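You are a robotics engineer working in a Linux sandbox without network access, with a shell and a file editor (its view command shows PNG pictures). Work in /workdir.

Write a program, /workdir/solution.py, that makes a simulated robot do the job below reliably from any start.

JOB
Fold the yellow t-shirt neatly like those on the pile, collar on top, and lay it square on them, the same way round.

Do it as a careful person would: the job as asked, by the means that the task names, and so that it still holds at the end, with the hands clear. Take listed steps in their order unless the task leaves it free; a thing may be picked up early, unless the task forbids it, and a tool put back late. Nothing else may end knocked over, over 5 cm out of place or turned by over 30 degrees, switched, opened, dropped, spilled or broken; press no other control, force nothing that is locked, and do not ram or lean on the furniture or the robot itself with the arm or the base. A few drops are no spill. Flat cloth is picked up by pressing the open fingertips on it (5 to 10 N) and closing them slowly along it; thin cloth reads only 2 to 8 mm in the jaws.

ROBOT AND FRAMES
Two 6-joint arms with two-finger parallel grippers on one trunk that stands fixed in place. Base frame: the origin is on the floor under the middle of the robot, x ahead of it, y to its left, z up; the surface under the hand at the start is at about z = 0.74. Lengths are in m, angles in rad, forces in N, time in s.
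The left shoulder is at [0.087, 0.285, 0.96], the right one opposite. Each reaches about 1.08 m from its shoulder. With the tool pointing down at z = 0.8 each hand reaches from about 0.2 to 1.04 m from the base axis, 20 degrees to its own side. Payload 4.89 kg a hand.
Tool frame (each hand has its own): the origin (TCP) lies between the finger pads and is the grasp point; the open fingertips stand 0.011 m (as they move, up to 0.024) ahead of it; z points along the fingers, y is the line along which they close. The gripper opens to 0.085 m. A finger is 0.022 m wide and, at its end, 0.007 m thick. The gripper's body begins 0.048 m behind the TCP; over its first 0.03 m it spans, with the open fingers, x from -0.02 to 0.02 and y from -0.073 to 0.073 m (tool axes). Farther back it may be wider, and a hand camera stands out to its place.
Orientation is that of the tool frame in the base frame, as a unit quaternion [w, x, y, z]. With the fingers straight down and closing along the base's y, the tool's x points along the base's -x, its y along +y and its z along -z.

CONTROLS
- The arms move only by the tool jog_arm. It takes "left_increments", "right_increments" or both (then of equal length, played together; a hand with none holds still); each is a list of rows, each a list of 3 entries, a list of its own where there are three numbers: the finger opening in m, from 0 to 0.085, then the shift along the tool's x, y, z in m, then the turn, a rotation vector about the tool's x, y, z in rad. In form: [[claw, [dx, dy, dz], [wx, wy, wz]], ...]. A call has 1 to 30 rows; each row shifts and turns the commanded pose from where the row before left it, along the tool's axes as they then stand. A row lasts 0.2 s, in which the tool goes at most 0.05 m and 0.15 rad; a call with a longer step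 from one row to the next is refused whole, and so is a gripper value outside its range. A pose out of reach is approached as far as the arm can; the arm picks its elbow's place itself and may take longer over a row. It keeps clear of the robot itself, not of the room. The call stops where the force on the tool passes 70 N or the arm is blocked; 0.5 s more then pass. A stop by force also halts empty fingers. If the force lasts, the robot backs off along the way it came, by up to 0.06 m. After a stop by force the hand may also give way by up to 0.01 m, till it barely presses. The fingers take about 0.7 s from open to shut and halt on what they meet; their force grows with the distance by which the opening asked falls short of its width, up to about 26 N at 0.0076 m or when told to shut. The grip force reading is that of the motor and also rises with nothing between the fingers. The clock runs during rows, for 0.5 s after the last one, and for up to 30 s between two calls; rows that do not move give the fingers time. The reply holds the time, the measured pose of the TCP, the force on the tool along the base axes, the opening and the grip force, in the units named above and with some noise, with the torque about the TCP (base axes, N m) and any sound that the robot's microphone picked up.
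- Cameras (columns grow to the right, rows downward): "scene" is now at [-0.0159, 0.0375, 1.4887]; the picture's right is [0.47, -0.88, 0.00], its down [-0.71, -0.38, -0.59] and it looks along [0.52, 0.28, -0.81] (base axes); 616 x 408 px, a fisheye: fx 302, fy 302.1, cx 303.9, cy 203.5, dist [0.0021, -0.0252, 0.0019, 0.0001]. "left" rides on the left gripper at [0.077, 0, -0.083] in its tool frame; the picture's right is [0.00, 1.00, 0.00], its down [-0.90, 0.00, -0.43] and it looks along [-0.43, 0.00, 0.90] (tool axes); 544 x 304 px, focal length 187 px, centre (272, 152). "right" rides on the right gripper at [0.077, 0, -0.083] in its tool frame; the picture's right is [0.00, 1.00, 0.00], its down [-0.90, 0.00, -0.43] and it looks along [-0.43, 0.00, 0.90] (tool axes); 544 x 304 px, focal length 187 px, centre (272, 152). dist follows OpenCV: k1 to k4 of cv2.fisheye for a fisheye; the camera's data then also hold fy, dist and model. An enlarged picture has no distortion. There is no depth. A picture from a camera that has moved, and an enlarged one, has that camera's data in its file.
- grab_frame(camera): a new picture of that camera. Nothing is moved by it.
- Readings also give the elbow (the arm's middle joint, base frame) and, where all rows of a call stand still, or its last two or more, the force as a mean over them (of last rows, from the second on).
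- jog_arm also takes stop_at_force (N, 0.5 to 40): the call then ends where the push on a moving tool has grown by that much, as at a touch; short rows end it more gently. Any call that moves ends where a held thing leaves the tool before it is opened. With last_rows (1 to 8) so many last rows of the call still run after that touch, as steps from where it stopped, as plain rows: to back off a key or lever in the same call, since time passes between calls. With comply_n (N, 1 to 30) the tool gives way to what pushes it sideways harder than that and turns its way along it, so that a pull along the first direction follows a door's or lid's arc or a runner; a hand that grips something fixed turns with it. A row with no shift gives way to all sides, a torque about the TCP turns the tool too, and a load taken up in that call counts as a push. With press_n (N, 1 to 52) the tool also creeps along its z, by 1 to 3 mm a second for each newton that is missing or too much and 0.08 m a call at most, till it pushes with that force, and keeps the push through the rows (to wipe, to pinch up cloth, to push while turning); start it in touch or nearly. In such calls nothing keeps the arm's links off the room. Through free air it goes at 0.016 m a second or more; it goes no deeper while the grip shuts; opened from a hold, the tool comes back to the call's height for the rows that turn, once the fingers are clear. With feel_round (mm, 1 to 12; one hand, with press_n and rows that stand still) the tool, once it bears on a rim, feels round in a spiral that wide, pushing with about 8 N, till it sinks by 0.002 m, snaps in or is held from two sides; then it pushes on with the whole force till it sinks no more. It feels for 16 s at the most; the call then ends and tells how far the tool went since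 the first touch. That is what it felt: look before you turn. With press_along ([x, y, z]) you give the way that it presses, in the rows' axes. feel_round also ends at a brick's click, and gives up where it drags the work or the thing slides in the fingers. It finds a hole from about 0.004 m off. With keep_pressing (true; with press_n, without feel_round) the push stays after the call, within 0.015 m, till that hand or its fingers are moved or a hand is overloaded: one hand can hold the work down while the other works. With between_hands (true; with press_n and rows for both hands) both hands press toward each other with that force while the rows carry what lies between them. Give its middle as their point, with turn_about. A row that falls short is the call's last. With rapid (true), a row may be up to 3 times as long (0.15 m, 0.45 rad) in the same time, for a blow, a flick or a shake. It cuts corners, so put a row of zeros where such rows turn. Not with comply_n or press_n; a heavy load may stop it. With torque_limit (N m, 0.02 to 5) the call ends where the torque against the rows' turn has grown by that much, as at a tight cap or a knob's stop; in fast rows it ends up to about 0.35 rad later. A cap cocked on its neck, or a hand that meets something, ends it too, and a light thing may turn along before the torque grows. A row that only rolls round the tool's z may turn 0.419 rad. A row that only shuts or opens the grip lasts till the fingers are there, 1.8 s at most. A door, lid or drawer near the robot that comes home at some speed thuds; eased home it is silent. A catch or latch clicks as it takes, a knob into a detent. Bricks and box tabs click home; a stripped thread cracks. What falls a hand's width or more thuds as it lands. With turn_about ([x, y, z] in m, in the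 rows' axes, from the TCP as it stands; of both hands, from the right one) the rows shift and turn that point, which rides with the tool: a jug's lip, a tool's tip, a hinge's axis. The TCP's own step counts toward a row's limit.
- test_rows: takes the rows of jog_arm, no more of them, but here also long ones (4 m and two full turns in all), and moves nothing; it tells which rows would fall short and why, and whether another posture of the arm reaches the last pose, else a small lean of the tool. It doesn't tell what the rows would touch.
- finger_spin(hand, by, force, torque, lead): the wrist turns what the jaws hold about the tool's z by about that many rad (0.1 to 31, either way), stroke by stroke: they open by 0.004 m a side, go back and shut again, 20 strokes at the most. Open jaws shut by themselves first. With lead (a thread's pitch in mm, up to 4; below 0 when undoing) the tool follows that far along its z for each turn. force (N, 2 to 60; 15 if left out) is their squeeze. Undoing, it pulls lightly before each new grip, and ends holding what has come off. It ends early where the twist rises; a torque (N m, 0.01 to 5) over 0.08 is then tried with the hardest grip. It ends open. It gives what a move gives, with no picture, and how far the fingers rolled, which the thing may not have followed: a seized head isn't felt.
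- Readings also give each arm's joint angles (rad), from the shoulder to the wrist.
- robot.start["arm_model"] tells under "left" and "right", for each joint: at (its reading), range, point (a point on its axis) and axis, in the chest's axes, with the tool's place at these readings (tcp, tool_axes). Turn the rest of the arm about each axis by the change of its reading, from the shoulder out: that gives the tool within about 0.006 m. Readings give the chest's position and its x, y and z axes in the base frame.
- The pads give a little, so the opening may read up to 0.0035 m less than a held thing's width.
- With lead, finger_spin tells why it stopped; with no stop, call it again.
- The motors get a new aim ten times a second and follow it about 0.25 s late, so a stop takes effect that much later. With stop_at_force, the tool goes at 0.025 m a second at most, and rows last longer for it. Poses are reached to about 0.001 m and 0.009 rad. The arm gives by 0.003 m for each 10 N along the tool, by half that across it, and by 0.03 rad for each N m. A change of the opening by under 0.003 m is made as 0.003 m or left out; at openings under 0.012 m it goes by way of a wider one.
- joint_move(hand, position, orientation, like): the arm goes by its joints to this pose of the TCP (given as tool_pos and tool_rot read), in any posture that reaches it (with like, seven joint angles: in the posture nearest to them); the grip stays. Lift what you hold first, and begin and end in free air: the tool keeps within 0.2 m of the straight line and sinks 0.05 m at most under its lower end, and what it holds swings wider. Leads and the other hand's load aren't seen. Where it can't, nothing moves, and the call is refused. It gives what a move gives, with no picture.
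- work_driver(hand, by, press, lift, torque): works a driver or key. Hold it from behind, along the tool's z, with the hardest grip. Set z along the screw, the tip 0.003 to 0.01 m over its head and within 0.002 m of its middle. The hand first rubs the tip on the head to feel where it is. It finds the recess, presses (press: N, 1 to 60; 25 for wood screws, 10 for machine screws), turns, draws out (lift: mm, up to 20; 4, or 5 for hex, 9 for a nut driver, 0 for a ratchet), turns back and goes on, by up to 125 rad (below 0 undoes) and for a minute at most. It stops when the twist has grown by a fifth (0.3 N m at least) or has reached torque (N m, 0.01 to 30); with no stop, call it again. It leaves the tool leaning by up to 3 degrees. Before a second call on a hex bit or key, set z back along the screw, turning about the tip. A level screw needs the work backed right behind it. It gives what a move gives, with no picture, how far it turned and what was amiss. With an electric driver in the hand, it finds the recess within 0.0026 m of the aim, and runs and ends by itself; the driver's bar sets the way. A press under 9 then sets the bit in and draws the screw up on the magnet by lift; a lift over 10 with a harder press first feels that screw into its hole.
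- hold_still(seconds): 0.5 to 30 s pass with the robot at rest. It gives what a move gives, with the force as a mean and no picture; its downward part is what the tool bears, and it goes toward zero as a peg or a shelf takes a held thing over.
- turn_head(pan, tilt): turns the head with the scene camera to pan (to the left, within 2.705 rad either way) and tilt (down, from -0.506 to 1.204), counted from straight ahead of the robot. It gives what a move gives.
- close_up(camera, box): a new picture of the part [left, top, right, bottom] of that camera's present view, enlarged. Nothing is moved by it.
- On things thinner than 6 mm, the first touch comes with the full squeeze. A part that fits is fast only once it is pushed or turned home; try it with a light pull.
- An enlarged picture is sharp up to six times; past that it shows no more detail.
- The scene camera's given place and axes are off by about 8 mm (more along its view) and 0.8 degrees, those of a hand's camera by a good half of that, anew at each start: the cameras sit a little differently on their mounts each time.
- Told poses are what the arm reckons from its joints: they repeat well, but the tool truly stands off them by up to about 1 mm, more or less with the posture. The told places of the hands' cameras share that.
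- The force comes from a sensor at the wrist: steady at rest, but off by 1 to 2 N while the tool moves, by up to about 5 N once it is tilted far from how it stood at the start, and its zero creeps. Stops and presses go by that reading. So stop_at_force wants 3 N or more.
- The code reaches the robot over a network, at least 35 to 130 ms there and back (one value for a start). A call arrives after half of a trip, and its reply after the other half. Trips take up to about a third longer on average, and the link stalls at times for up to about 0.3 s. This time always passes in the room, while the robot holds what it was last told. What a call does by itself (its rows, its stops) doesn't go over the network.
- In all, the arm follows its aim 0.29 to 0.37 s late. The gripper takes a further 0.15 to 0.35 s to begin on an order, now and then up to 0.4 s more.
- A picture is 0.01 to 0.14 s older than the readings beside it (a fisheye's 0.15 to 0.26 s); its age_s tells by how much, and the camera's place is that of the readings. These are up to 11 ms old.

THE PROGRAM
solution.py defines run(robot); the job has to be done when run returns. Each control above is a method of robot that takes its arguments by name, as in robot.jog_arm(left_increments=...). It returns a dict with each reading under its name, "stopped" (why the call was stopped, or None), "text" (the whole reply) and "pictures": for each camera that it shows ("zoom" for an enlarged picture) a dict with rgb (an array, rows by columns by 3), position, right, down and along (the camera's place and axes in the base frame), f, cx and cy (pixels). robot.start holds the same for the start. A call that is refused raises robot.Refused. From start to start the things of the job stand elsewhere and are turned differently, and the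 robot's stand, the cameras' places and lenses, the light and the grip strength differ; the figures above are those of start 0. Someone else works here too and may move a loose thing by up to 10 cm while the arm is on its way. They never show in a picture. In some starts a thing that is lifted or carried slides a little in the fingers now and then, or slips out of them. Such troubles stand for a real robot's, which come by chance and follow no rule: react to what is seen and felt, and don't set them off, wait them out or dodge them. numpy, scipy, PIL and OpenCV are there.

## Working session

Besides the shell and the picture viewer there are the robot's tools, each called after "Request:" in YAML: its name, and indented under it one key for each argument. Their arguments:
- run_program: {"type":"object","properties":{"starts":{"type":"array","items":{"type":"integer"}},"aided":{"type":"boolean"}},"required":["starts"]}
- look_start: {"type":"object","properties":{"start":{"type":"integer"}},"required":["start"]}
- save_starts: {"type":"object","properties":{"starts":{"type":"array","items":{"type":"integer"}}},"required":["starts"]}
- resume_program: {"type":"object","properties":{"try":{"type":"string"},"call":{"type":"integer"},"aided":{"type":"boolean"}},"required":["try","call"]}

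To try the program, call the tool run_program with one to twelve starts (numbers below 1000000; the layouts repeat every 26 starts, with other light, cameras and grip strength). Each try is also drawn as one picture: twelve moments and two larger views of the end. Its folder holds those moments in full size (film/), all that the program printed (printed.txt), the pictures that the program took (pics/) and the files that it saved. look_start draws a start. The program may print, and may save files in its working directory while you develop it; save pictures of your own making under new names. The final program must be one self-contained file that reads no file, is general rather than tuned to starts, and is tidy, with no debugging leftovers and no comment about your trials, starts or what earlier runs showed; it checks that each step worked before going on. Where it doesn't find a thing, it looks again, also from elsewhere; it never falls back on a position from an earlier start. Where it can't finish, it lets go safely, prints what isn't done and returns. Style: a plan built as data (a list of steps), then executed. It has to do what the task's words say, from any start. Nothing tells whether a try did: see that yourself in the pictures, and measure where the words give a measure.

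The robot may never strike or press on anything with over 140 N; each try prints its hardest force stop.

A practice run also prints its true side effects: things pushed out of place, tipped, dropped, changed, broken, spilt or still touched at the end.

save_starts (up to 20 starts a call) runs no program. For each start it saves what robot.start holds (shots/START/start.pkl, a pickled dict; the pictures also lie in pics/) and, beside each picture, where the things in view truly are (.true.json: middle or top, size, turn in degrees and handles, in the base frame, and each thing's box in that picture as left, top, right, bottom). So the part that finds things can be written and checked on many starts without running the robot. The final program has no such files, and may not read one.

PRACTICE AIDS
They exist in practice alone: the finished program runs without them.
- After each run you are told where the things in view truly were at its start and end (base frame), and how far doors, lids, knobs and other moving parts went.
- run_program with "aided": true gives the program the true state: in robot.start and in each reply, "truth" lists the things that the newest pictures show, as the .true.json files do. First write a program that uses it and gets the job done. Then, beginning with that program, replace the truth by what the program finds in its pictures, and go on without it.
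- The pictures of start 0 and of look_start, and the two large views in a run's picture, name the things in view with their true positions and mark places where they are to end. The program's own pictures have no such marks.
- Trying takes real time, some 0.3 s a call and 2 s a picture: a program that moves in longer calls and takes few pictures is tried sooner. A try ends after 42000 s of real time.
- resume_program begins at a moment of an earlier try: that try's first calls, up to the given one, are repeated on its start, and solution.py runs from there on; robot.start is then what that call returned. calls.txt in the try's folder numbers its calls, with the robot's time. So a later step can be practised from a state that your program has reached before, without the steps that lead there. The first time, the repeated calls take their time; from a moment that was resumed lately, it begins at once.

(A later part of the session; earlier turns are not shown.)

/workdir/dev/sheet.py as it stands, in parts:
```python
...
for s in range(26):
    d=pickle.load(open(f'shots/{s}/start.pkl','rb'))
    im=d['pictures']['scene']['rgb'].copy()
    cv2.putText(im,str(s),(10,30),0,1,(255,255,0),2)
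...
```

View /workdir/dev/sheet0.png

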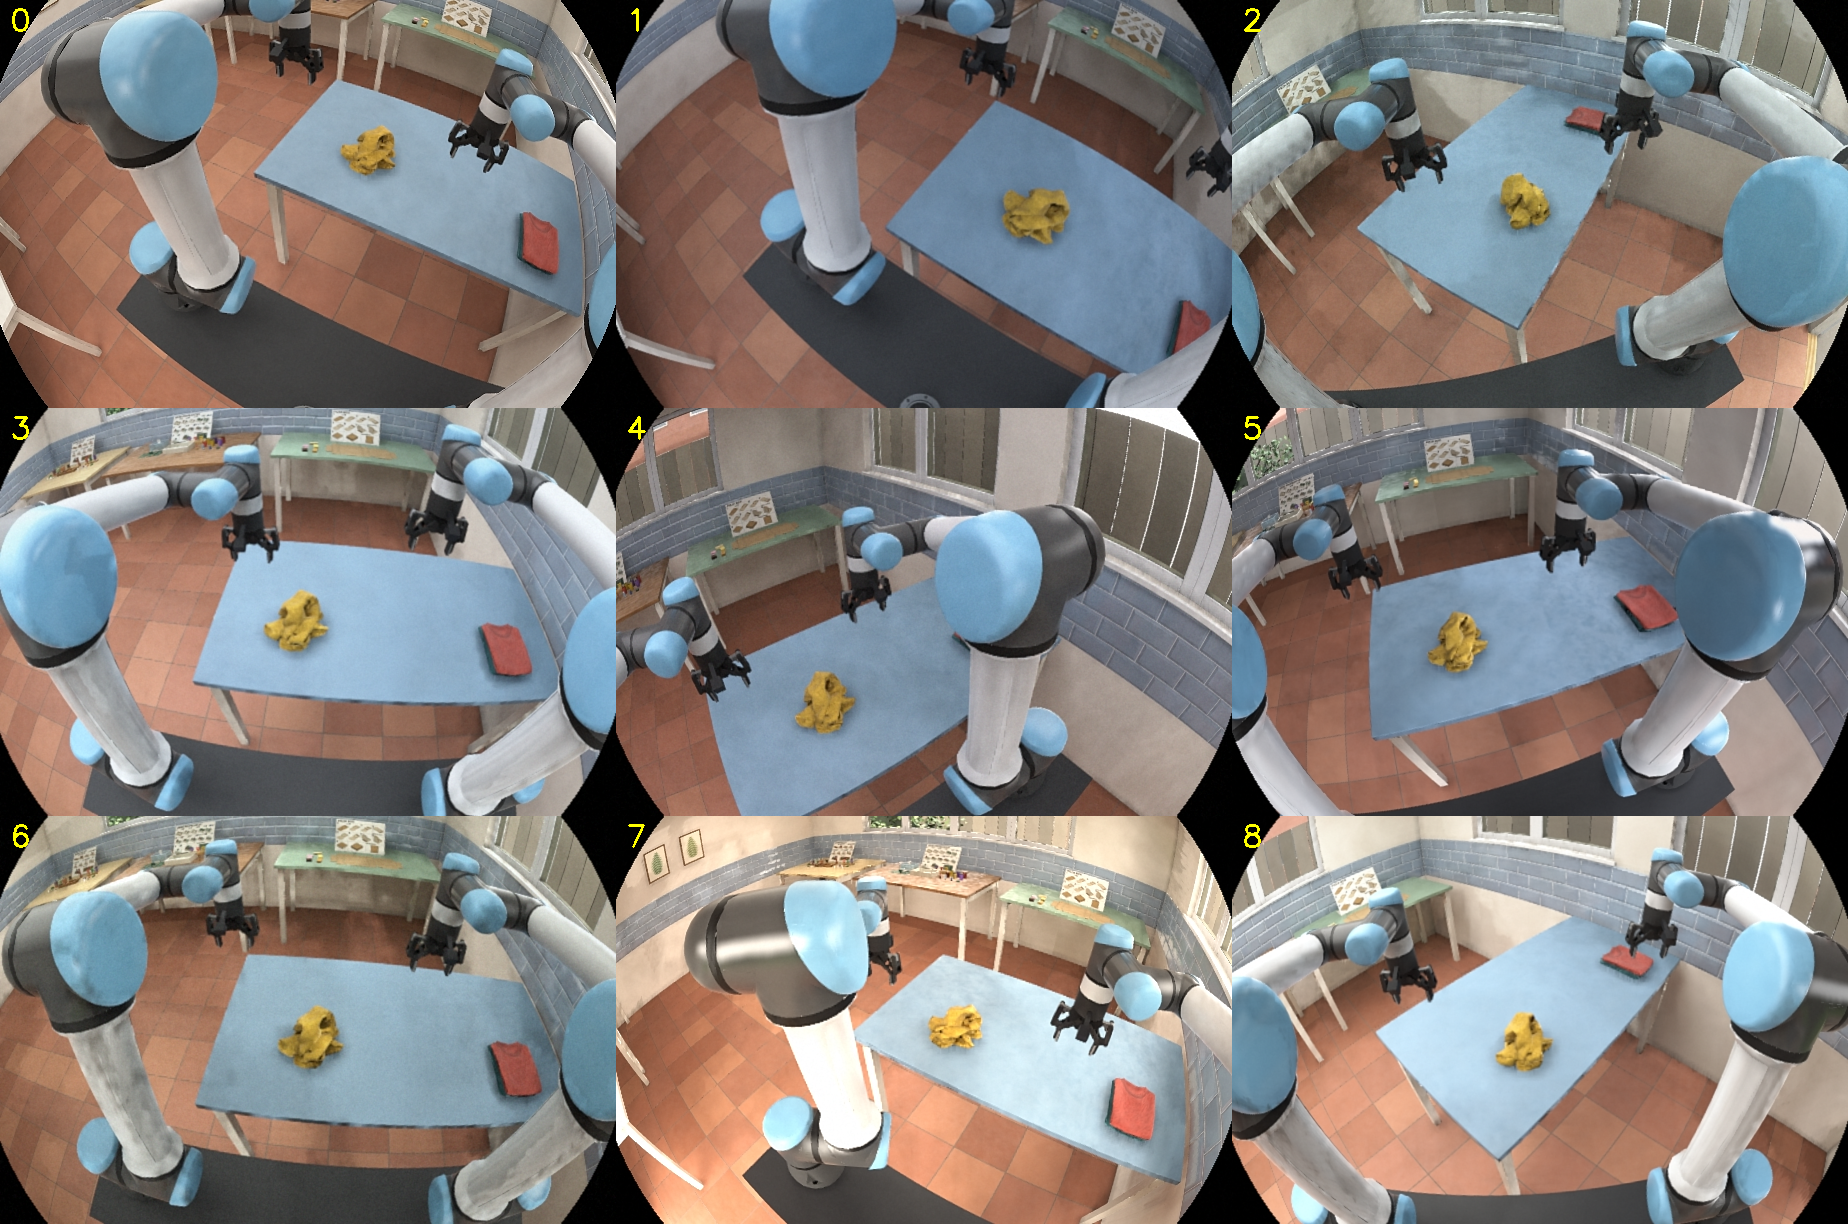

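View /workdir/dev/sheet1.png

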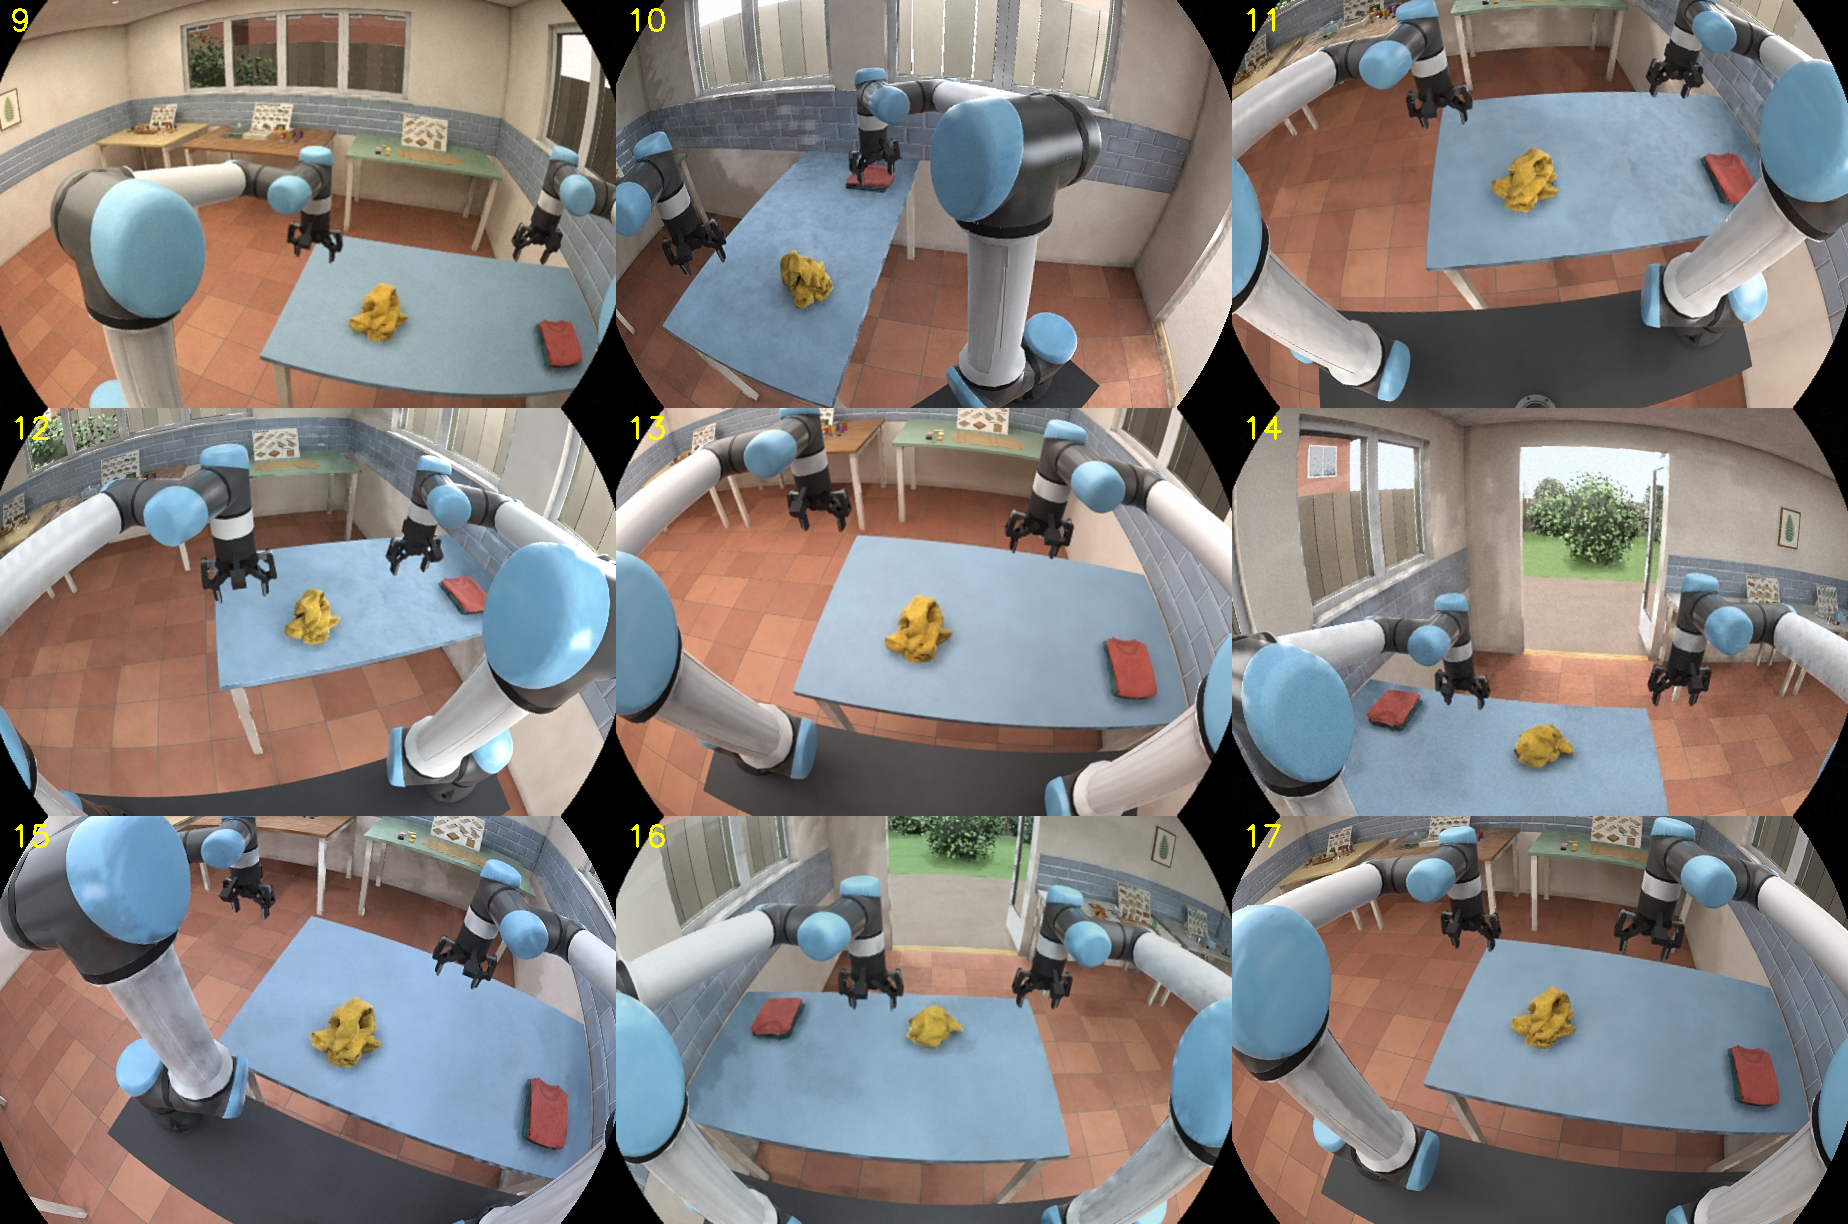

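View /workdir/dev/sheet2.png

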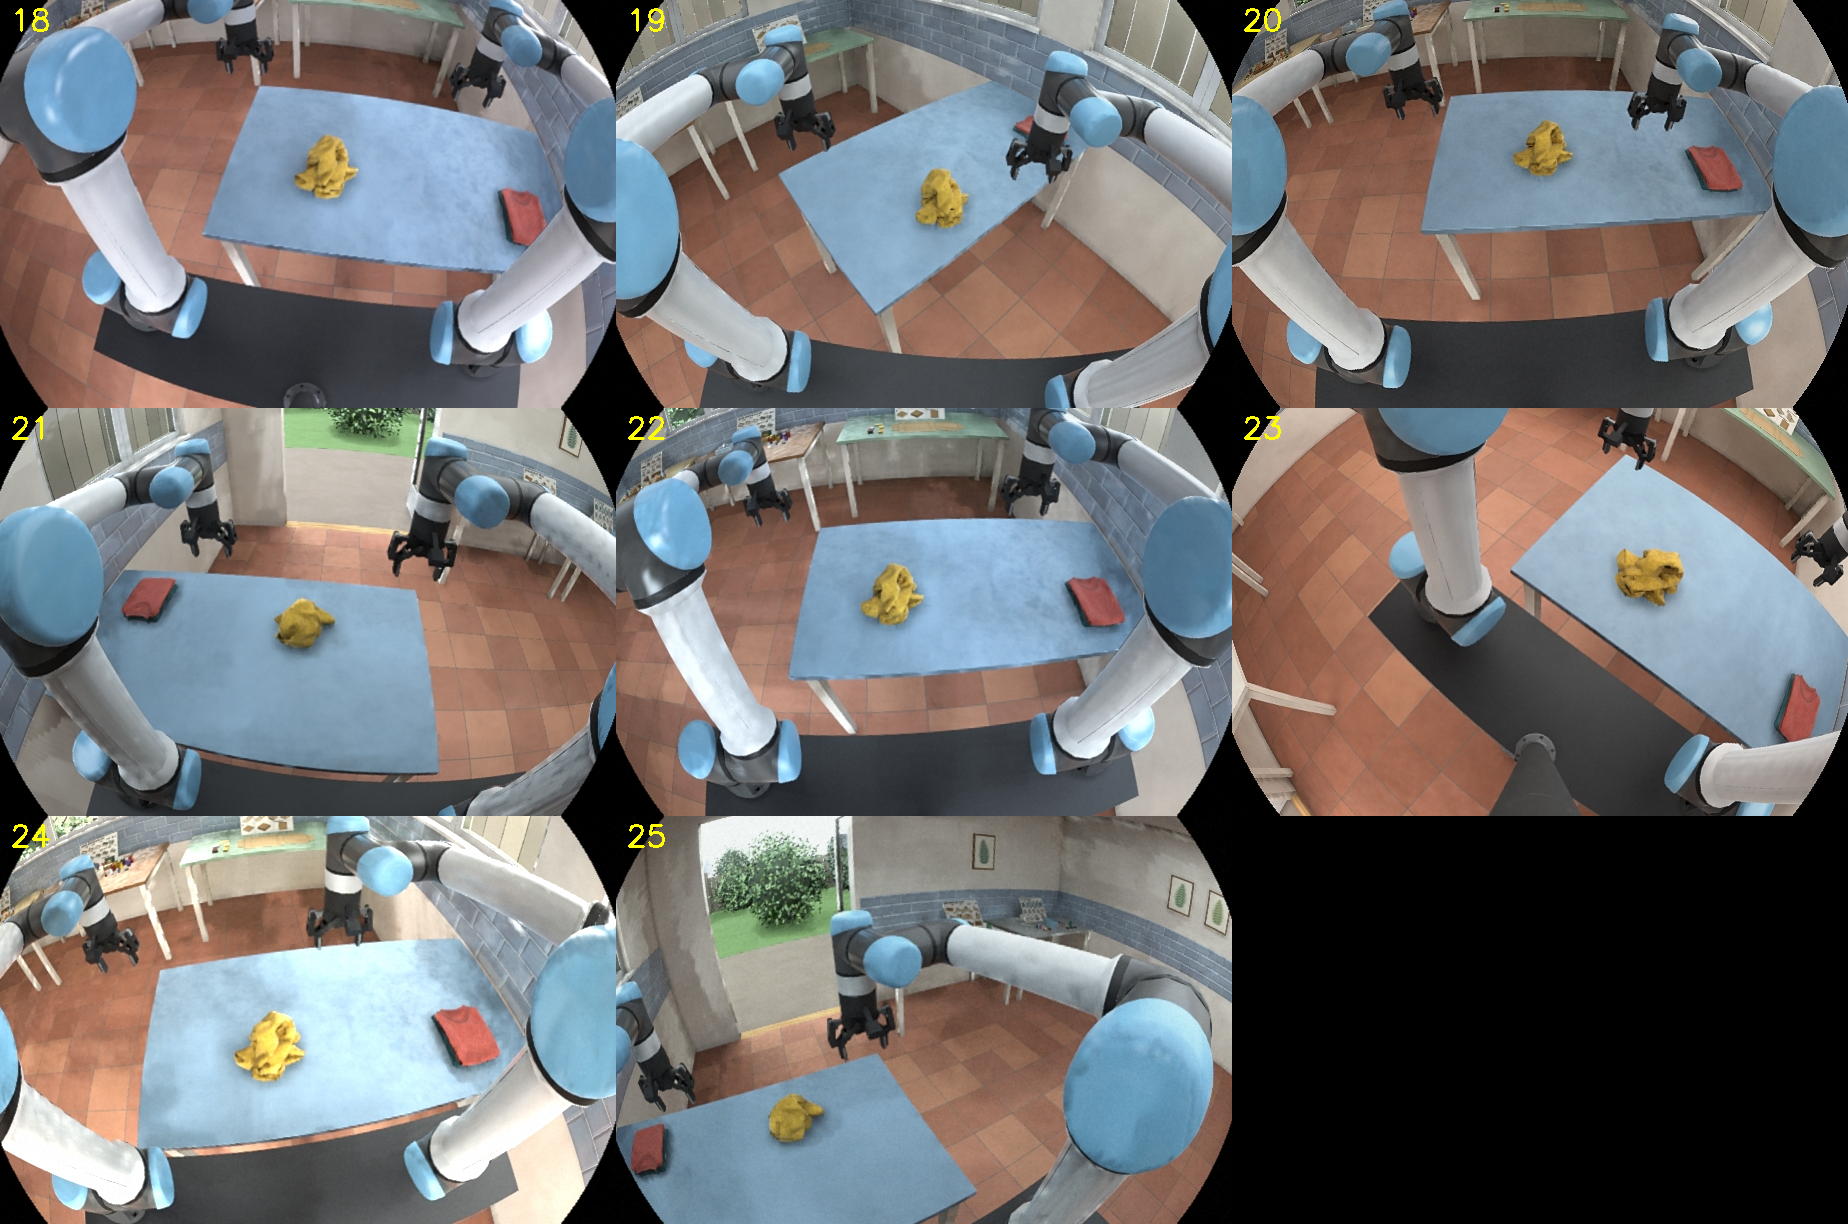

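```bash
cd /workdir; cat shots/7/pics/000_scene.true.json; echo; for s in $(seq 0 25); do python3 - <<E
import json,glob
seen={}
for f in glob.glob('shots/$s/pics/*.true.json'):
    for t in json.load(open(f))['things']: seen[t['name']]=t
print($s,[(k,{a:b for a,b in v.items() if a not in('box','name','corners')}) for k,v in seen.items()])
E
done
```

```text
{"time_s": 0.0, "things": [{"name": "yellow t-shirt", "centre": [0.717, 0.376, 0.774], "corners": [[0.623, 0.419, 0.743], [0.679, 0.289, 0.759], [0.804, 0.339, 0.793], [0.71, 0.489, 0.749]], "top_z": 0.855, "own_corners": [[0.691, 0.35, 0.741], [0.709, 0.406, 0.741], [0.699, 0.474, 0.741], [0.753, 0.319, 0.741]], "lies_open": 0.18, "neck": [0.722, 0.406, 0.803], "box": [312, 189, 366, 233]}, {"name": "folded red t-shirt", "centre": [0.695, -0.315, 0.771], "size": [0.189, 0.229, 0.021], "yaw": -89.0, "tilt": 0, "foot_top_z": [0.761, 0.782], "box": [489, 256, 545, 335]}, {"name": "folded teal t-shirt", "centre": [0.705, -0.311, 0.75], "size": [0.189, 0.229, 0.021], "yaw": -91.0, "tilt": 0, "foot_top_z": [0.738, 0.762], "box": [484, 258, 539, 336]}]}
0 [('yellow t-shirt', {'centre': [0.766, 0.18, 0.774], 'top_z': 0.855, 'own_corners': [[0.749, 0.148, 0.741], [0.75, 0.207, 0.741], [0.722, 0.27, 0.741], [0.817, 0.136, 0.741]], 'lies_open': 0.18, 'neck': [0.763, 0.211, 0.803]})]
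1 [('yellow t-shirt', {'centre': [0.523, 0.015, 0.774], 'top_z': 0.855, 'own_corners': [[0.492, -0.005, 0.741], [0.521, 0.047, 0.741], [0.525, 0.115, 0.741], [0.547, -0.047, 0.741]], 'lies_open': 0.17, 'neck': [0.534, 0.044, 0.803]})]
2 [('yellow t-shirt', {'centre': [0.696, -0.197, 0.774], 'top_z': 0.855, 'own_corners': [[0.702, -0.233, 0.741], [0.667, -0.185, 0.741], [0.606, -0.153, 0.741], [0.763, -0.201, 0.741]], 'lies_open': 0.17, 'neck': [0.675, -0.175, 0.803]})]
3 [('yellow t-shirt', {'centre': [0.593, 0.069, 0.774], 'top_z': 0.855, 'own_corners': [[0.576, 0.036, 0.741], [0.576, 0.096, 0.741], [0.546, 0.158, 0.741], [0.644, 0.026, 0.741]], 'lies_open': 0.17, 'neck': [0.589, 0.1, 0.803]})]
4 [('yellow t-shirt', {'centre': [0.588, -0.145, 0.774], 'top_z': 0.855, 'own_corners': [[0.564, -0.172, 0.741], [0.579, -0.115, 0.741], [0.566, -0.047, 0.741], [0.627, -0.199, 0.741]], 'lies_open': 0.17, 'neck': [0.592, -0.114, 0.803]})]
5 [('yellow t-shirt', {'centre': [0.656, -0.02, 0.774], 'top_z': 0.855, 'own_corners': [[0.635, -0.051, 0.741], [0.642, 0.008, 0.741], [0.62, 0.073, 0.741], [0.702, -0.069, 0.741]], 'lies_open': 0.18, 'neck': [0.655, 0.01, 0.803]})]
6 [('yellow t-shirt', {'centre': [0.563, 0.04, 0.774], 'top_z': 0.855, 'own_corners': [[0.545, 0.008, 0.741], [0.547, 0.067, 0.741], [0.52, 0.13, 0.741], [0.613, -0.005, 0.741]], 'lies_open': 0.17, 'neck': [0.561, 0.071, 0.803]})]
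7 [('yellow t-shirt', {'centre': [0.717, 0.376, 0.774], 'top_z': 0.855, 'own_corners': [[0.691, 0.35, 0.741], [0.709, 0.406, 0.741], [0.699, 0.474, 0.741], [0.753, 0.319, 0.741]], 'lies_open': 0.18, 'neck': [0.722, 0.406, 0.803]}), ('folded red t-shirt', {'centre': [0.695, -0.315, 0.771], 'size': [0.189, 0.229, 0.021], 'yaw': -89.0, 'tilt': 0, 'foot_top_z': [0.761, 0.782]}), ('folded teal t-shirt', {'centre': [0.705, -0.311, 0.75], 'size': [0.189, 0.229, 0.021], 'yaw': -91.0, 'tilt': 0, 'foot_top_z': [0.738, 0.762]})]
8 [('yellow t-shirt', {'centre': [0.665, -0.011, 0.774], 'top_z': 0.855, 'own_corners': [[0.657, -0.046, 0.741], [0.643, 0.011, 0.741], [0.599, 0.064, 0.741], [0.726, -0.04, 0.741]], 'lies_open': 0.17, 'neck': [0.654, 0.018, 0.803]})]
9 [('yellow t-shirt', {'centre': [0.705, -0.012, 0.774], 'top_z': 0.855, 'own_corners': [[0.697, -0.048, 0.741], [0.681, 0.01, 0.741], [0.637, 0.062, 0.741], [0.765, -0.04, 0.741]], 'lies_open': 0.17, 'neck': [0.693, 0.017, 0.803]})]
10 [('yellow t-shirt', {'centre': [0.705, -0.101, 0.774], 'top_z': 0.855, 'own_corners': [[0.711, -0.137, 0.741], [0.675, -0.089, 0.741], [0.615, -0.058, 0.741], [0.772, -0.104, 0.741]], 'lies_open': 0.17, 'neck': [0.684, -0.079, 0.803]})]
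11 [('yellow t-shirt', {'centre': [0.544, -0.05, 0.774], 'top_z': 0.855, 'own_corners': [[0.517, -0.075, 0.741], [0.537, -0.019, 0.741], [0.531, 0.05, 0.741], [0.578, -0.107, 0.741]], 'lies_open': 0.17, 'neck': [0.551, -0.019, 0.803]})]
12 [('yellow t-shirt', {'centre': [0.701, -0.233, 0.774], 'top_z': 0.855, 'own_corners': [[0.683, -0.265, 0.741], [0.684, -0.206, 0.741], [0.656, -0.143, 0.741], [0.751, -0.277, 0.741]], 'lies_open': 0.18, 'neck': [0.697, -0.202, 0.803]})]
13 [('yellow t-shirt', {'centre': [0.505, 0.079, 0.774], 'top_z': 0.855, 'own_corners': [[0.496, 0.043, 0.741], [0.483, 0.101, 0.741], [0.441, 0.155, 0.741], [0.565, 0.048, 0.741]], 'lies_open': 0.18, 'neck': [0.495, 0.108, 0.803]})]
14 [('yellow t-shirt', {'centre': [0.729, 0.1, 0.774], 'top_z': 0.855, 'own_corners': [[0.758, 0.123, 0.741], [0.734, 0.068, 0.741], [0.737, 0.0, 0.741], [0.7, 0.159, 0.741]], 'lies_open': 0.17, 'neck': [0.721, 0.07, 0.803]})]
15 [('yellow t-shirt', {'centre': [0.46, 0.12, 0.774], 'top_z': 0.855, 'own_corners': [[0.451, 0.084, 0.741], [0.438, 0.142, 0.741], [0.396, 0.197, 0.741], [0.52, 0.089, 0.741]], 'lies_open': 0.17, 'neck': [0.45, 0.149, 0.803]})]
16 [('yellow t-shirt', {'centre': [0.779, 0.001, 0.774], 'top_z': 0.855, 'own_corners': [[0.805, 0.027, 0.741], [0.788, -0.029, 0.741], [0.798, -0.097, 0.741], [0.743, 0.057, 0.741]], 'lies_open': 0.17, 'neck': [0.774, -0.029, 0.803]})]
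17 [('yellow t-shirt', {'centre': [0.591, 0.097, 0.774], 'top_z': 0.855, 'own_corners': [[0.574, 0.065, 0.741], [0.575, 0.124, 0.741], [0.547, 0.187, 0.741], [0.641, 0.053, 0.741]], 'lies_open': 0.18, 'neck': [0.588, 0.128, 0.803]})]
18 [('yellow t-shirt', {'centre': [0.575, 0.029, 0.774], 'top_z': 0.855, 'own_corners': [[0.567, -0.006, 0.741], [0.552, 0.051, 0.741], [0.507, 0.103, 0.741], [0.635, 0.001, 0.741]], 'lies_open': 0.17, 'neck': [0.563, 0.058, 0.803]})]
19 [('yellow t-shirt', {'centre': [0.676, -0.003, 0.774], 'top_z': 0.855, 'own_corners': [[0.677, -0.04, 0.741], [0.648, 0.012, 0.741], [0.593, 0.052, 0.741], [0.742, -0.016, 0.741]], 'lies_open': 0.17, 'neck': [0.658, 0.022, 0.803]})]
20 [('yellow t-shirt', {'centre': [0.739, -0.084, 0.774], 'top_z': 0.855, 'own_corners': [[0.72, -0.116, 0.741], [0.724, -0.057, 0.741], [0.698, 0.007, 0.741], [0.788, -0.13, 0.741]], 'lies_open': 0.17, 'neck': [0.737, -0.054, 0.803]})]
21 [('yellow t-shirt', {'centre': [0.649, 0.107, 0.774], 'top_z': 0.855, 'own_corners': [[0.666, 0.139, 0.741], [0.665, 0.08, 0.741], [0.693, 0.017, 0.741], [0.598, 0.151, 0.741]], 'lies_open': 0.18, 'neck': [0.652, 0.076, 0.803]})]
22 [('yellow t-shirt', {'centre': [0.615, 0.039, 0.774], 'top_z': 0.855, 'own_corners': [[0.6, 0.005, 0.741], [0.597, 0.065, 0.741], [0.565, 0.125, 0.741], [0.668, -0.002, 0.741]], 'lies_open': 0.17, 'neck': [0.61, 0.069, 0.803]})]
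23 [('yellow t-shirt', {'centre': [0.481, 0.026, 0.774], 'top_z': 0.855, 'own_corners': [[0.452, 0.004, 0.741], [0.478, 0.058, 0.741], [0.478, 0.126, 0.741], [0.509, -0.035, 0.741]], 'lies_open': 0.17, 'neck': [0.491, 0.055, 0.803]})]
24 [('yellow t-shirt', {'centre': [0.463, -0.004, 0.774], 'top_z': 0.855, 'own_corners': [[0.44, -0.033, 0.741], [0.452, 0.026, 0.741], [0.435, 0.092, 0.741], [0.504, -0.056, 0.741]], 'lies_open': 0.17, 'neck': [0.465, 0.027, 0.803]})]
25 [('yellow t-shirt', {'centre': [0.722, 0.043, 0.774], 'top_z': 0.855, 'own_corners': [[0.75, 0.067, 0.741], [0.728, 0.011, 0.741], [0.733, -0.057, 0.741], [0.69, 0.101, 0.741]], 'lies_open': 0.17, 'neck': [0.714, 0.013, 0.803]})]
```

```bash
cd /workdir; cat > dev/geo.py <<'E'
import numpy as np,cv2
def project(cam,P):
    P=np.asarray(P,float)
    d=P-np.asarray(cam['position'])
    x=d@np.asarray(cam['right']);y=d@np.asarray(cam['down']);z=d@np.asarray(cam['along'])
    if cam.get('model')=='fisheye':
        r=np.hypot(x,y)+1e-12;th=np.arctan2(r,z);k=cam['dist']
        td=th*(1+k[0]*th**2+k[1]*th**4+k[2]*th**6+k[3]*th**8)
        u=cam['cx']+cam['f']*td*x/r;v=cam['cy']+cam['fy']*td*y/r
        bad=th>1.3
    else:
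        zz=np.maximum(z,1e-6)
        u=cam['cx']+cam['f']*x/zz;v=cam['cy']+cam['f']*y/zz;bad=z<=0.01
    u=np.where(bad,-1e4,u);v=np.where(bad,-1e4,v)
    return np.stack([u,v],-1)
def ortho(cam,x0,x1,y0,y1,res,z=0.74):
    xs=np.arange(x1,x0,-res);ys=np.arange(y1,y0,-res)
    X,Y=np.meshgrid(xs,ys,indexing='ij')
    uv=project(cam,np.stack([X,Y,np.full_like(X,z)],-1)).astype(np.float32)
    return cv2.remap(cam['rgb'],uv[...,0],uv[...,1],cv2.INTER_CUBIC)
E
cat > dev/sheet2.py <<'E'
import pickle,numpy as np,cv2,sys
sys.path.insert(0,'dev')
from geo import *
ims=[]
res=0.006
for s in range(26):
    d=pickle.load(open(f'shots/{s}/start.pkl','rb'))
    im=ortho(d['pictures']['scene'],-0.1,1.6,-1.2,1.2,res).copy()
    px=lambda x,y:(int((1.2-y)/res),int((1.6-x)/res))
    for sy in(1,-1):
        cv2.circle(im,px(0.06,0.42*sy),int(0.9/res),(0,255,0),1)
        cv2.circle(im,px(0.06,0.42*sy),3,(0,255,0),-1)
    cv2.putText(im,str(s),(10,30),0,1,(255,255,0),2)
    ims.append(im)
ims+= [ims[0]*0]*4
g=np.vstack([np.hstack(ims[r*5:r*5+5]) for r in range(6)])
cv2.imwrite('dev/sheet.png',g[...,::-1])
E
python3 dev/sheet2.py
```

```text
(no output)
```

View /workdir/dev/sheet.png

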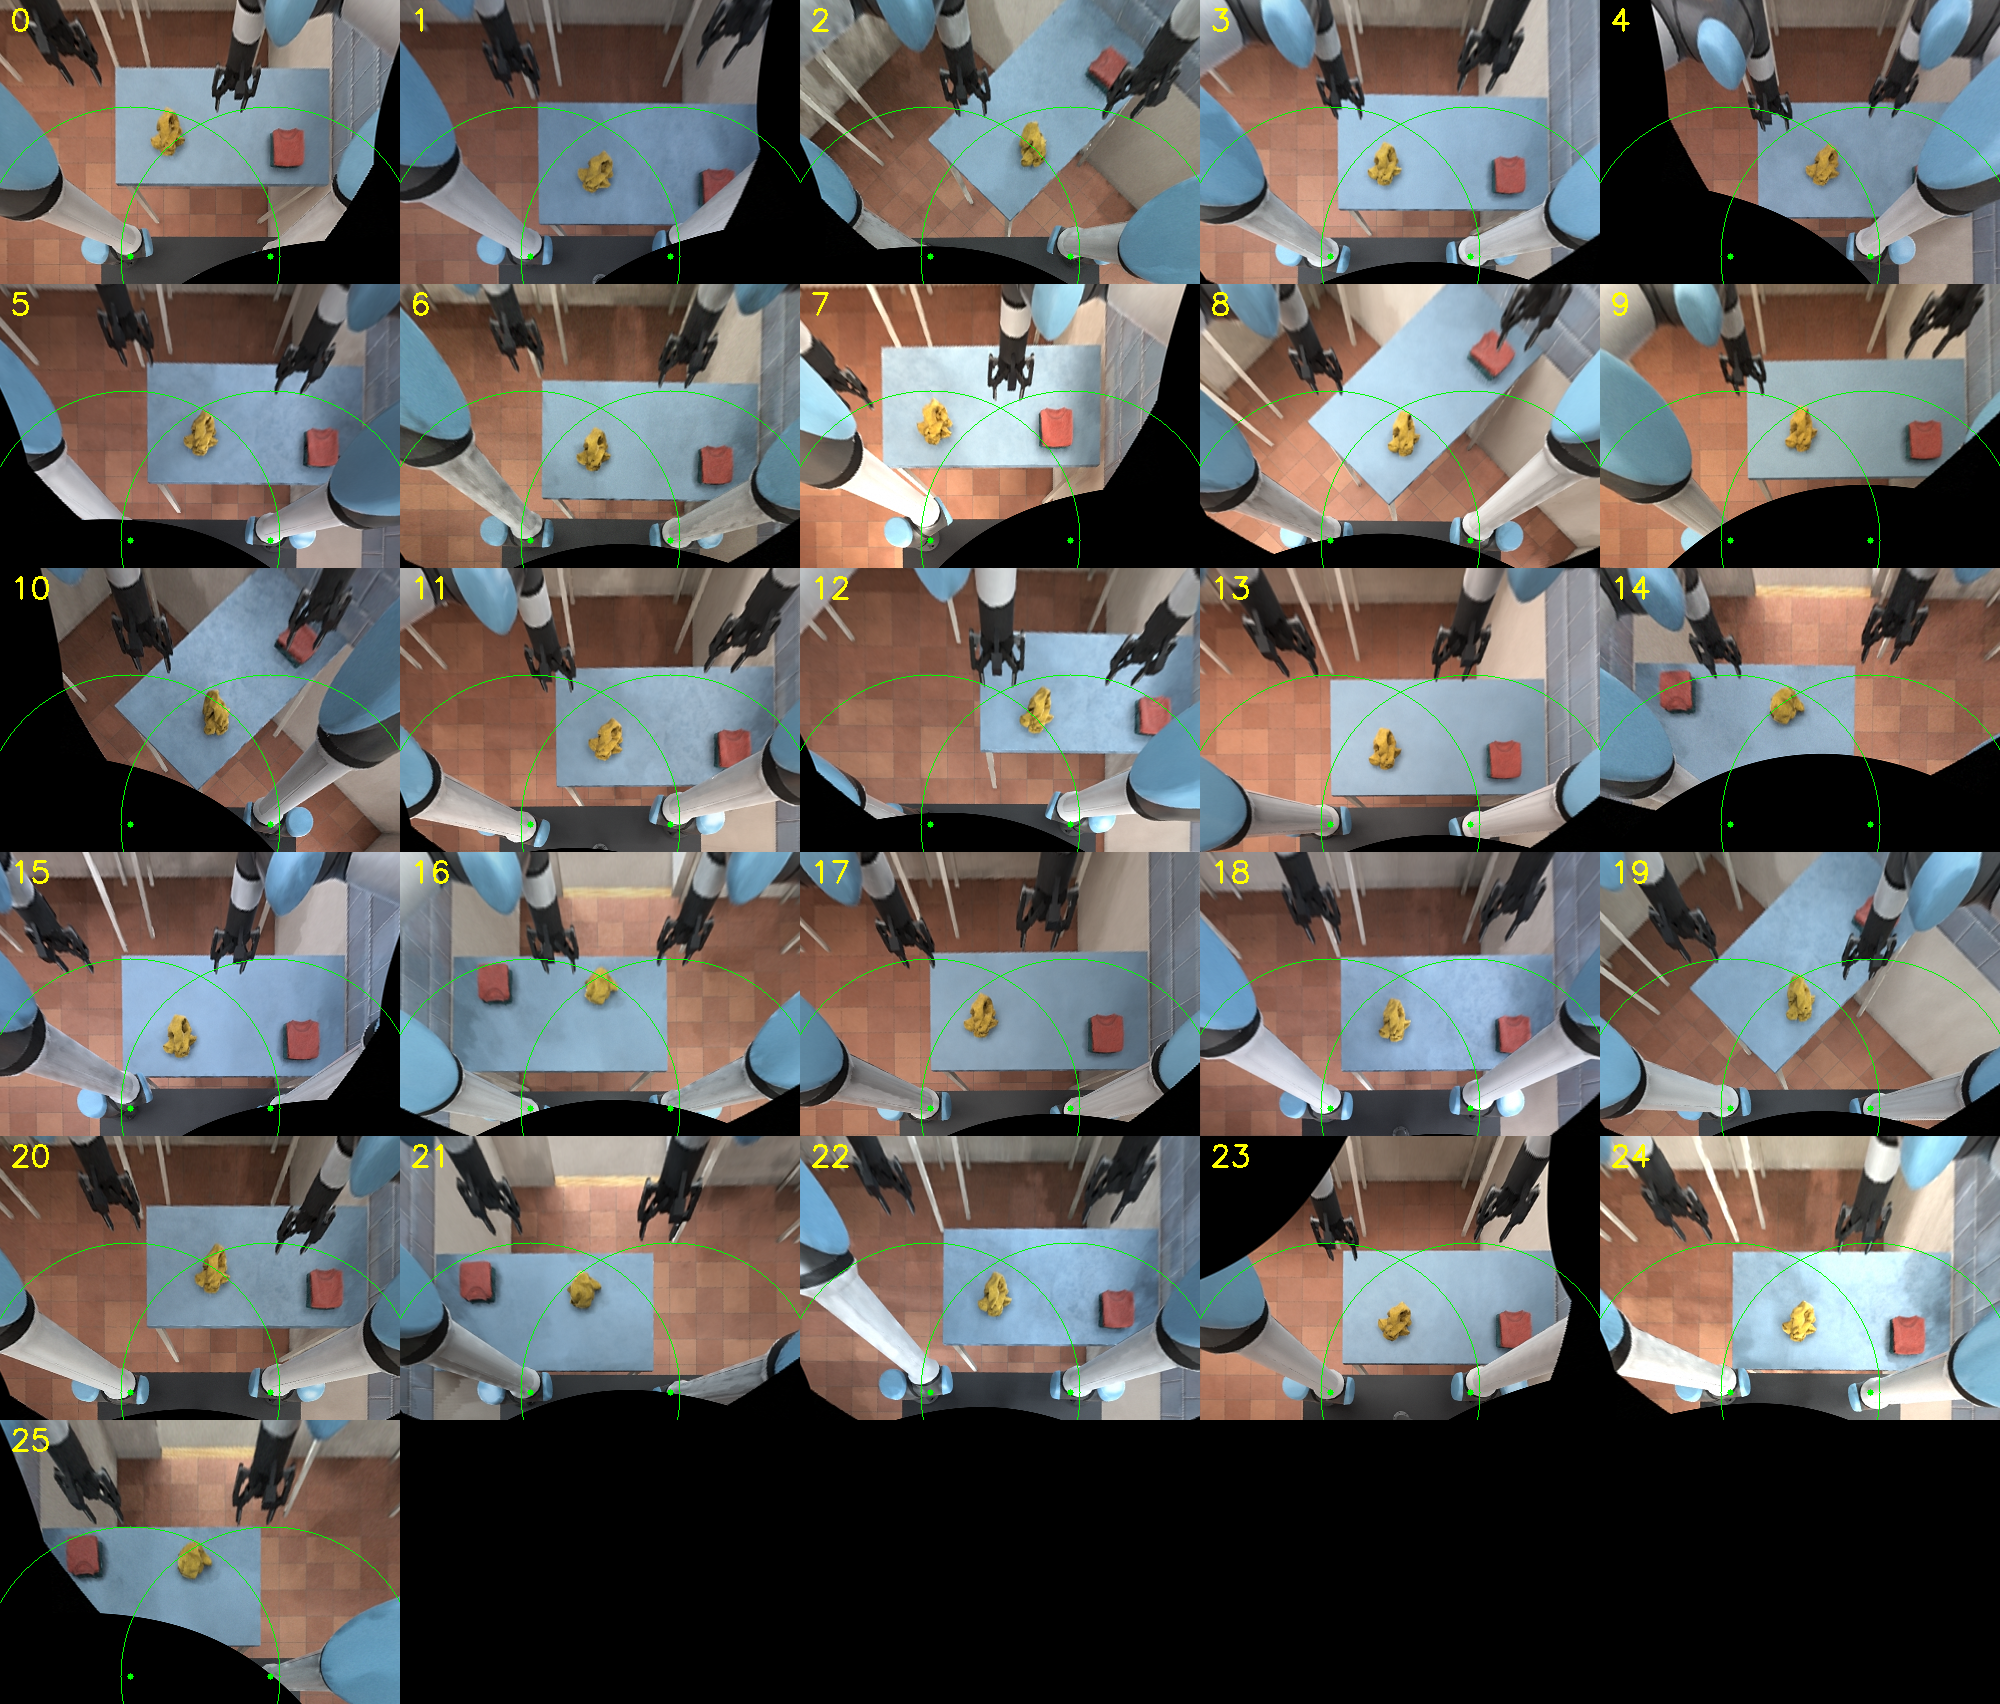

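```bash
cd /workdir; cat > dev/base.py <<'E'
import time, os, json
import numpy as np, cv2
from scipy.spatial.transform import Rotation as Rot, Slerp
np.set_printoptions(precision=3, suppress=True, linewidth=160)
def quat_R(q): return Rot.from_quat([q[1],q[2],q[3],q[0]]).as_matrix()
def Rz(a): return Rot.from_rotvec([0,0,a]).as_matrix()
DOWN=np.diag([-1.,1,-1])
def down(yaw=0,tilt=0):
    """tool down; tilt>0 leans the fingers forward (along heading yaw)"""
    return Rz(yaw)@Rot.from_rotvec([0,-tilt,0]).as_matrix()@DOWN
class Bot:
    def __init__(s,robot):
        s.r=robot; s.last=robot.start; s.t0=time.time()
        s.pose={h:(np.array(s.last[h+'_tool_pos']),quat_R(s.last[h+'_tool_rot'])) for h in('left','right')}
        s.grip={h:(0.085 if s.last[h+'_grip_width']>0.08 else 0.0 if s.last[h+'_grip_width']<0.015 else s.last[h+'_grip_width']) for h in('left','right')}
    def note(s,rep,tag=''):
        s.last=rep
        for h in('left','right'):
            if h+'_tool_pos' in rep: s.pose[h]=(np.array(rep[h+'_tool_pos']),quat_R(rep[h+'_tool_rot']))
        print(f"[{time.time()-s.t0:6.1f}] t={rep.get('time_s')} {tag} stop={rep.get('stopped')}",*[f"{h[0]}:{rep.get(h+'_tool_pos')} F{rep.get(h+'_wrist_force')} w{rep.get(h+'_grip_width')}" for h in('left','right')],flush=True)
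        return rep
    def rows(s,h,way,n):
        p,R=s.pose[h]; out=[]
        for (q,Q,g) in way:
            out.append([float(g),(R.T@(q-p)).tolist(),Rot.from_matrix(R.T@Q).as_rotvec().tolist()]); p,R=q,Q
        return out
    def path(s,ways,tag='',**kw):
        n=len(next(iter(ways.values())))
        allrows={h:s.rows(h,w,n) for h,w in ways.items()}
        for i in range(0,n,30):
            rep=s.r.jog_arm(**{h+'_increments':allrows[h][i:i+30] for h in ways},**kw)
            s.note(rep,tag)
            if rep['stopped']: break
        for h,w in ways.items(): s.grip[h]=w[-1][2]
        return rep
    def go(s,step=0.045,turn=0.14,tag='',kw={},**targets):
        """targets: hand=[(p,R,g),...] waypoints; None keeps"""
        targets={h:(t if isinstance(t,list) else [t]) for h,t in targets.items()}
        cur={h:(*s.pose[h],s.grip[h]) for h in targets}
        ways={h:[] for h in targets}
        for k in range(len(next(iter(targets.values())))):
            nxt={}
            n=1
            for h in targets:
                t=tuple(targets[h][k])+(None,)*3
                p=cur[h][0] if t[0] is None else np.array(t[0],float)
                R=cur[h][1] if t[1] is None else t[1]
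                g=cur[h][2] if t[2] is None else t[2]
                nxt[h]=(p,R,g)
                n=max(n,int(np.ceil(np.linalg.norm(p-cur[h][0])/step)),int(np.ceil(Rot.from_matrix(cur[h][1].T@R).magnitude()/turn)))
            for h in targets:
                rv=Rot.from_matrix(cur[h][1].T@nxt[h][1]).as_rotvec()
                for i in range(1,n+1):
                    f=i/n
                    ways[h].append((cur[h][0]+f*(nxt[h][0]-cur[h][0]),cur[h][1]@Rot.from_rotvec(f*rv).as_matrix(),nxt[h][2]))
            cur=nxt
        return s.path(ways,tag,**kw)
    def pic(s,cam):
        rep=s.r.grab_frame(camera=cam); print(f"[{time.time()-s.t0:6.1f}] pic",cam,rep.get('truth'))
        return rep['pictures'][cam]
    def zoom(s,cam,box):
        rep=s.r.close_up(camera=cam,box=[int(b) for b in box]); print(f"[{time.time()-s.t0:6.1f}] zoom",cam)
        return rep['pictures']['zoom']
E
cat > solution.py <<'E'
import sys,os
print(os.getcwd(), os.listdir('.'), os.path.exists('/workdir/dev/base.py'), os.cpu_count())
sys.path.insert(0,'/workdir/dev')
from base import *
from geo import *
def run(robot):
    b=Bot(robot)
    print(robot.start['truth'])
    c=np.array(robot.start['truth'][0]['centre']) if isinstance(robot.start['truth'],list) else np.array([0.593,0.069,0.774])
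    rep=robot.turn_head(pan=0.0,tilt=0.9); b.note(rep); print(rep['text'], rep['pictures'].keys())
    rep=b.go(left=([c[0]+0.03,c[1]+0.02,1.0],down(0,-0.3)),right=([0.55,-0.55,1.05],down(0,-0.3)))
    print(rep['text'], rep['pictures'].keys())
    p=b.pic('left'); 
    uv=project(p,c); z=b.zoom('left',[uv[0]-110,uv[1]-80,uv[0]+110,uv[1]+80]); print({k:(v.shape if k=='rgb' else v) for k,v in z.items()})
    p=b.pic('right'); z=b.zoom('right',[272-110,152-80,272+110,152+80])
    p=b.pic('scene'); uv=project(p,c); z=b.zoom('scene',[uv[0]-60,uv[1]-50,uv[0]+60,uv[1]+50]); print({k:(v.shape if k=='rgb' else v) for k,v in z.items()})
    b.go(left=([c[0]+0.02,c[1]+0.0,0.90],down(0,0)))
    b.go(left=([c[0]+0.02,c[1]+0.0,0.81],down(0,0)),step=0.02)
    b.go(left=[(None,None,0.0)]*4)
    b.go(left=([c[0]+0.02,c[1]+0.0,1.35],down(0,0)))
    b.note(robot.hold_still(seconds=1))
    b.pic('scene')
E
```

```text
(no output)
```

Request:
run_program:
  starts: [3]
  aided: true

```text
start 3: the program ran to its end; ended at 17 s after 14 calls; force stops 0; side effects: wj tee is still touched; picture: runs/004_start3/film.png
truly, at the start (base frame, m): yellow t-shirt middle [0.593, 0.069, 0.774], its own corners (two of the hem, then the upper outer ends) [[0.576, 0.036, 0.741], [0.576, 0.096, 0.741], [0.546, 0.158, 0.741], [0.644, 0.026, 0.741]], the middle of its top edge [0.589, 0.1, 0.803], 17% lying open
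truly, at the end (base frame, m): yellow t-shirt middle [0.613, 0.069, 1.225], its own corners (two of the hem, then the upper outer ends) [[0.604, 0.029, 1.051], [0.576, 0.079, 1.074], [0.574, 0.118, 1.165], [0.688, 0.112, 1.154]], the middle of its top edge [0.588, 0.093, 1.294], 15% lying open; folded red t-shirt middle [0.545, -0.665, 0.771], turned -89.0 degrees; folded teal t-shirt middle [0.555, -0.661, 0.75], turned -91.0 degrees
, 0.021], 'yaw': -89.0, 'tilt': 0, 'foot_top_z': [0.761, 0.782]}, {'name': 'folded teal t-shirt', 'centre': [0.555, -0.661, 0.75], 'size': [0.189, 0.229, 0.021], 'yaw': -91.0, 'tilt': 0, 'foot_top_z': [0.738, 0.762]}]
[   9.4] zoom right
[  11.0] pic scene [{'name': 'yellow t-shirt', 'centre': [0.593, 0.069, 0.774], 'corners': [[0.49, 0.083, 0.743], [0.582, -0.025, 0.759], [0.687, 0.06, 0.793], [0.552, 0.175, 0.749]], 'top_z': 0.855, 'own_corners': [[0.576, 0.036, 0.741], [0.576, 0.096, 0.741], [0.546, 0.158, 0.741], [0.644, 0.026, 0.741]], 'lies_open': 0.17, 'neck': [0.589, 0.1, 0.803]}, {'name': 'folded red t-shirt', 'centre': [0.545, -0.665, 0.771], 'size': [0.189, 0.229, 0.021], 'yaw': -89.0, 'tilt': 0, 'foot_top_z': [0.761, 0.782]}, {'name': 'folded teal t-shirt', 'centre': [0.555, -0.661, 0.75], 'size': [0.189, 0.229, 0.021], 'yaw': -91.0, 'tilt': 0, 'foot_top_z': [0.738, 0.762]}]
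[  12.3] zoom scene
{'position': array([-0.004,  0.   ,  1.492]), 'right': array([ 0.001, -1.   ,  0.   ]), 'down': array([-0.783, -0.001, -0.622]), 'along': array([ 0.622,  0.001, -0.783]), 'f': 1501.9, 'cx': 427.9, 'cy': 347.4, 'age_s': 0.219, 'rgb': (616, 616, 3)}
[  14.0] t=6.3  stop=None l:[0.6131, 0.0695, 0.9003] F[0.0, -0.2, 0.5] w0.0852 r:[0.5493, -0.5493, 1.0497] F[-0.1, 2.3, -1.3] w0.0852
[  22.5] t=8.0  stop=None l:[0.6129, 0.0683, 0.81] F[-0.3, 0.1, 0.9] w0.0852 r:[0.5503, -0.5493, 1.0499] F[-0.1, 2.1, -1.5] w0.0852
[  71.3] t=11.8  stop=None l:[0.613, 0.0682, 0.8097] F[0.0, 0.1, 0.6] w0.0048 r:[0.5503, -0.5493, 1.0499] F[0.0, 2.2, -1.2] w0.0852
[ 126.9] t=15.3  stop=None l:[0.6132, 0.0687, 1.3302] F[0.2, -0.3, -0.7] w0.0048 r:[0.5503, -0.5495, 1.0499] F[0.7, 1.8, -1.5] w0.0852
[ 150.5] t=16.9  stop=None l:[0.6131, 0.0684, 1.3302] F[0.2, -0.3, -0.5] w0.0048 r:[0.5503, -0.5493, 1.0499] F[0.8, 1.9, -1.2] w0.0852
[ 154.5] pic scene [{'name': 'yellow t-shirt', 'centre': [0.613, 0.069, 1.225], 'corners': [[0.494, 0.059, 1.139], [0.68, 0.001, 1.155], [0.717, 0.087, 1.164], [0.502, 0.105, 1.137]], 'top_z': 1.373, 'own_corners': [[0.605, 0.029, 1.051], [0.576, 0.079, 1.074], [0.574, 0.119, 1.165], [0.688, 0.113, 1.154]], 'lies_open': 0.15, 'neck': [0.588, 0.093, 1.294]}, {'name': 'folded red t-shirt', 'centre': [0.545, -0.665, 0.771], 'size': [0.189, 0.229, 0.021], 'yaw': -89.0, 'tilt': 0, 'foot_top_z': [0.761, 0.782]}, {'name': 'folded teal t-shirt', 'centre': [0.555, -0.661, 0.75], 'size': [0.189, 0.229, 0.021], 'yaw': -91.0, 'tilt': 0, 'foot_top_z': [0.738, 0.762]}]
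```

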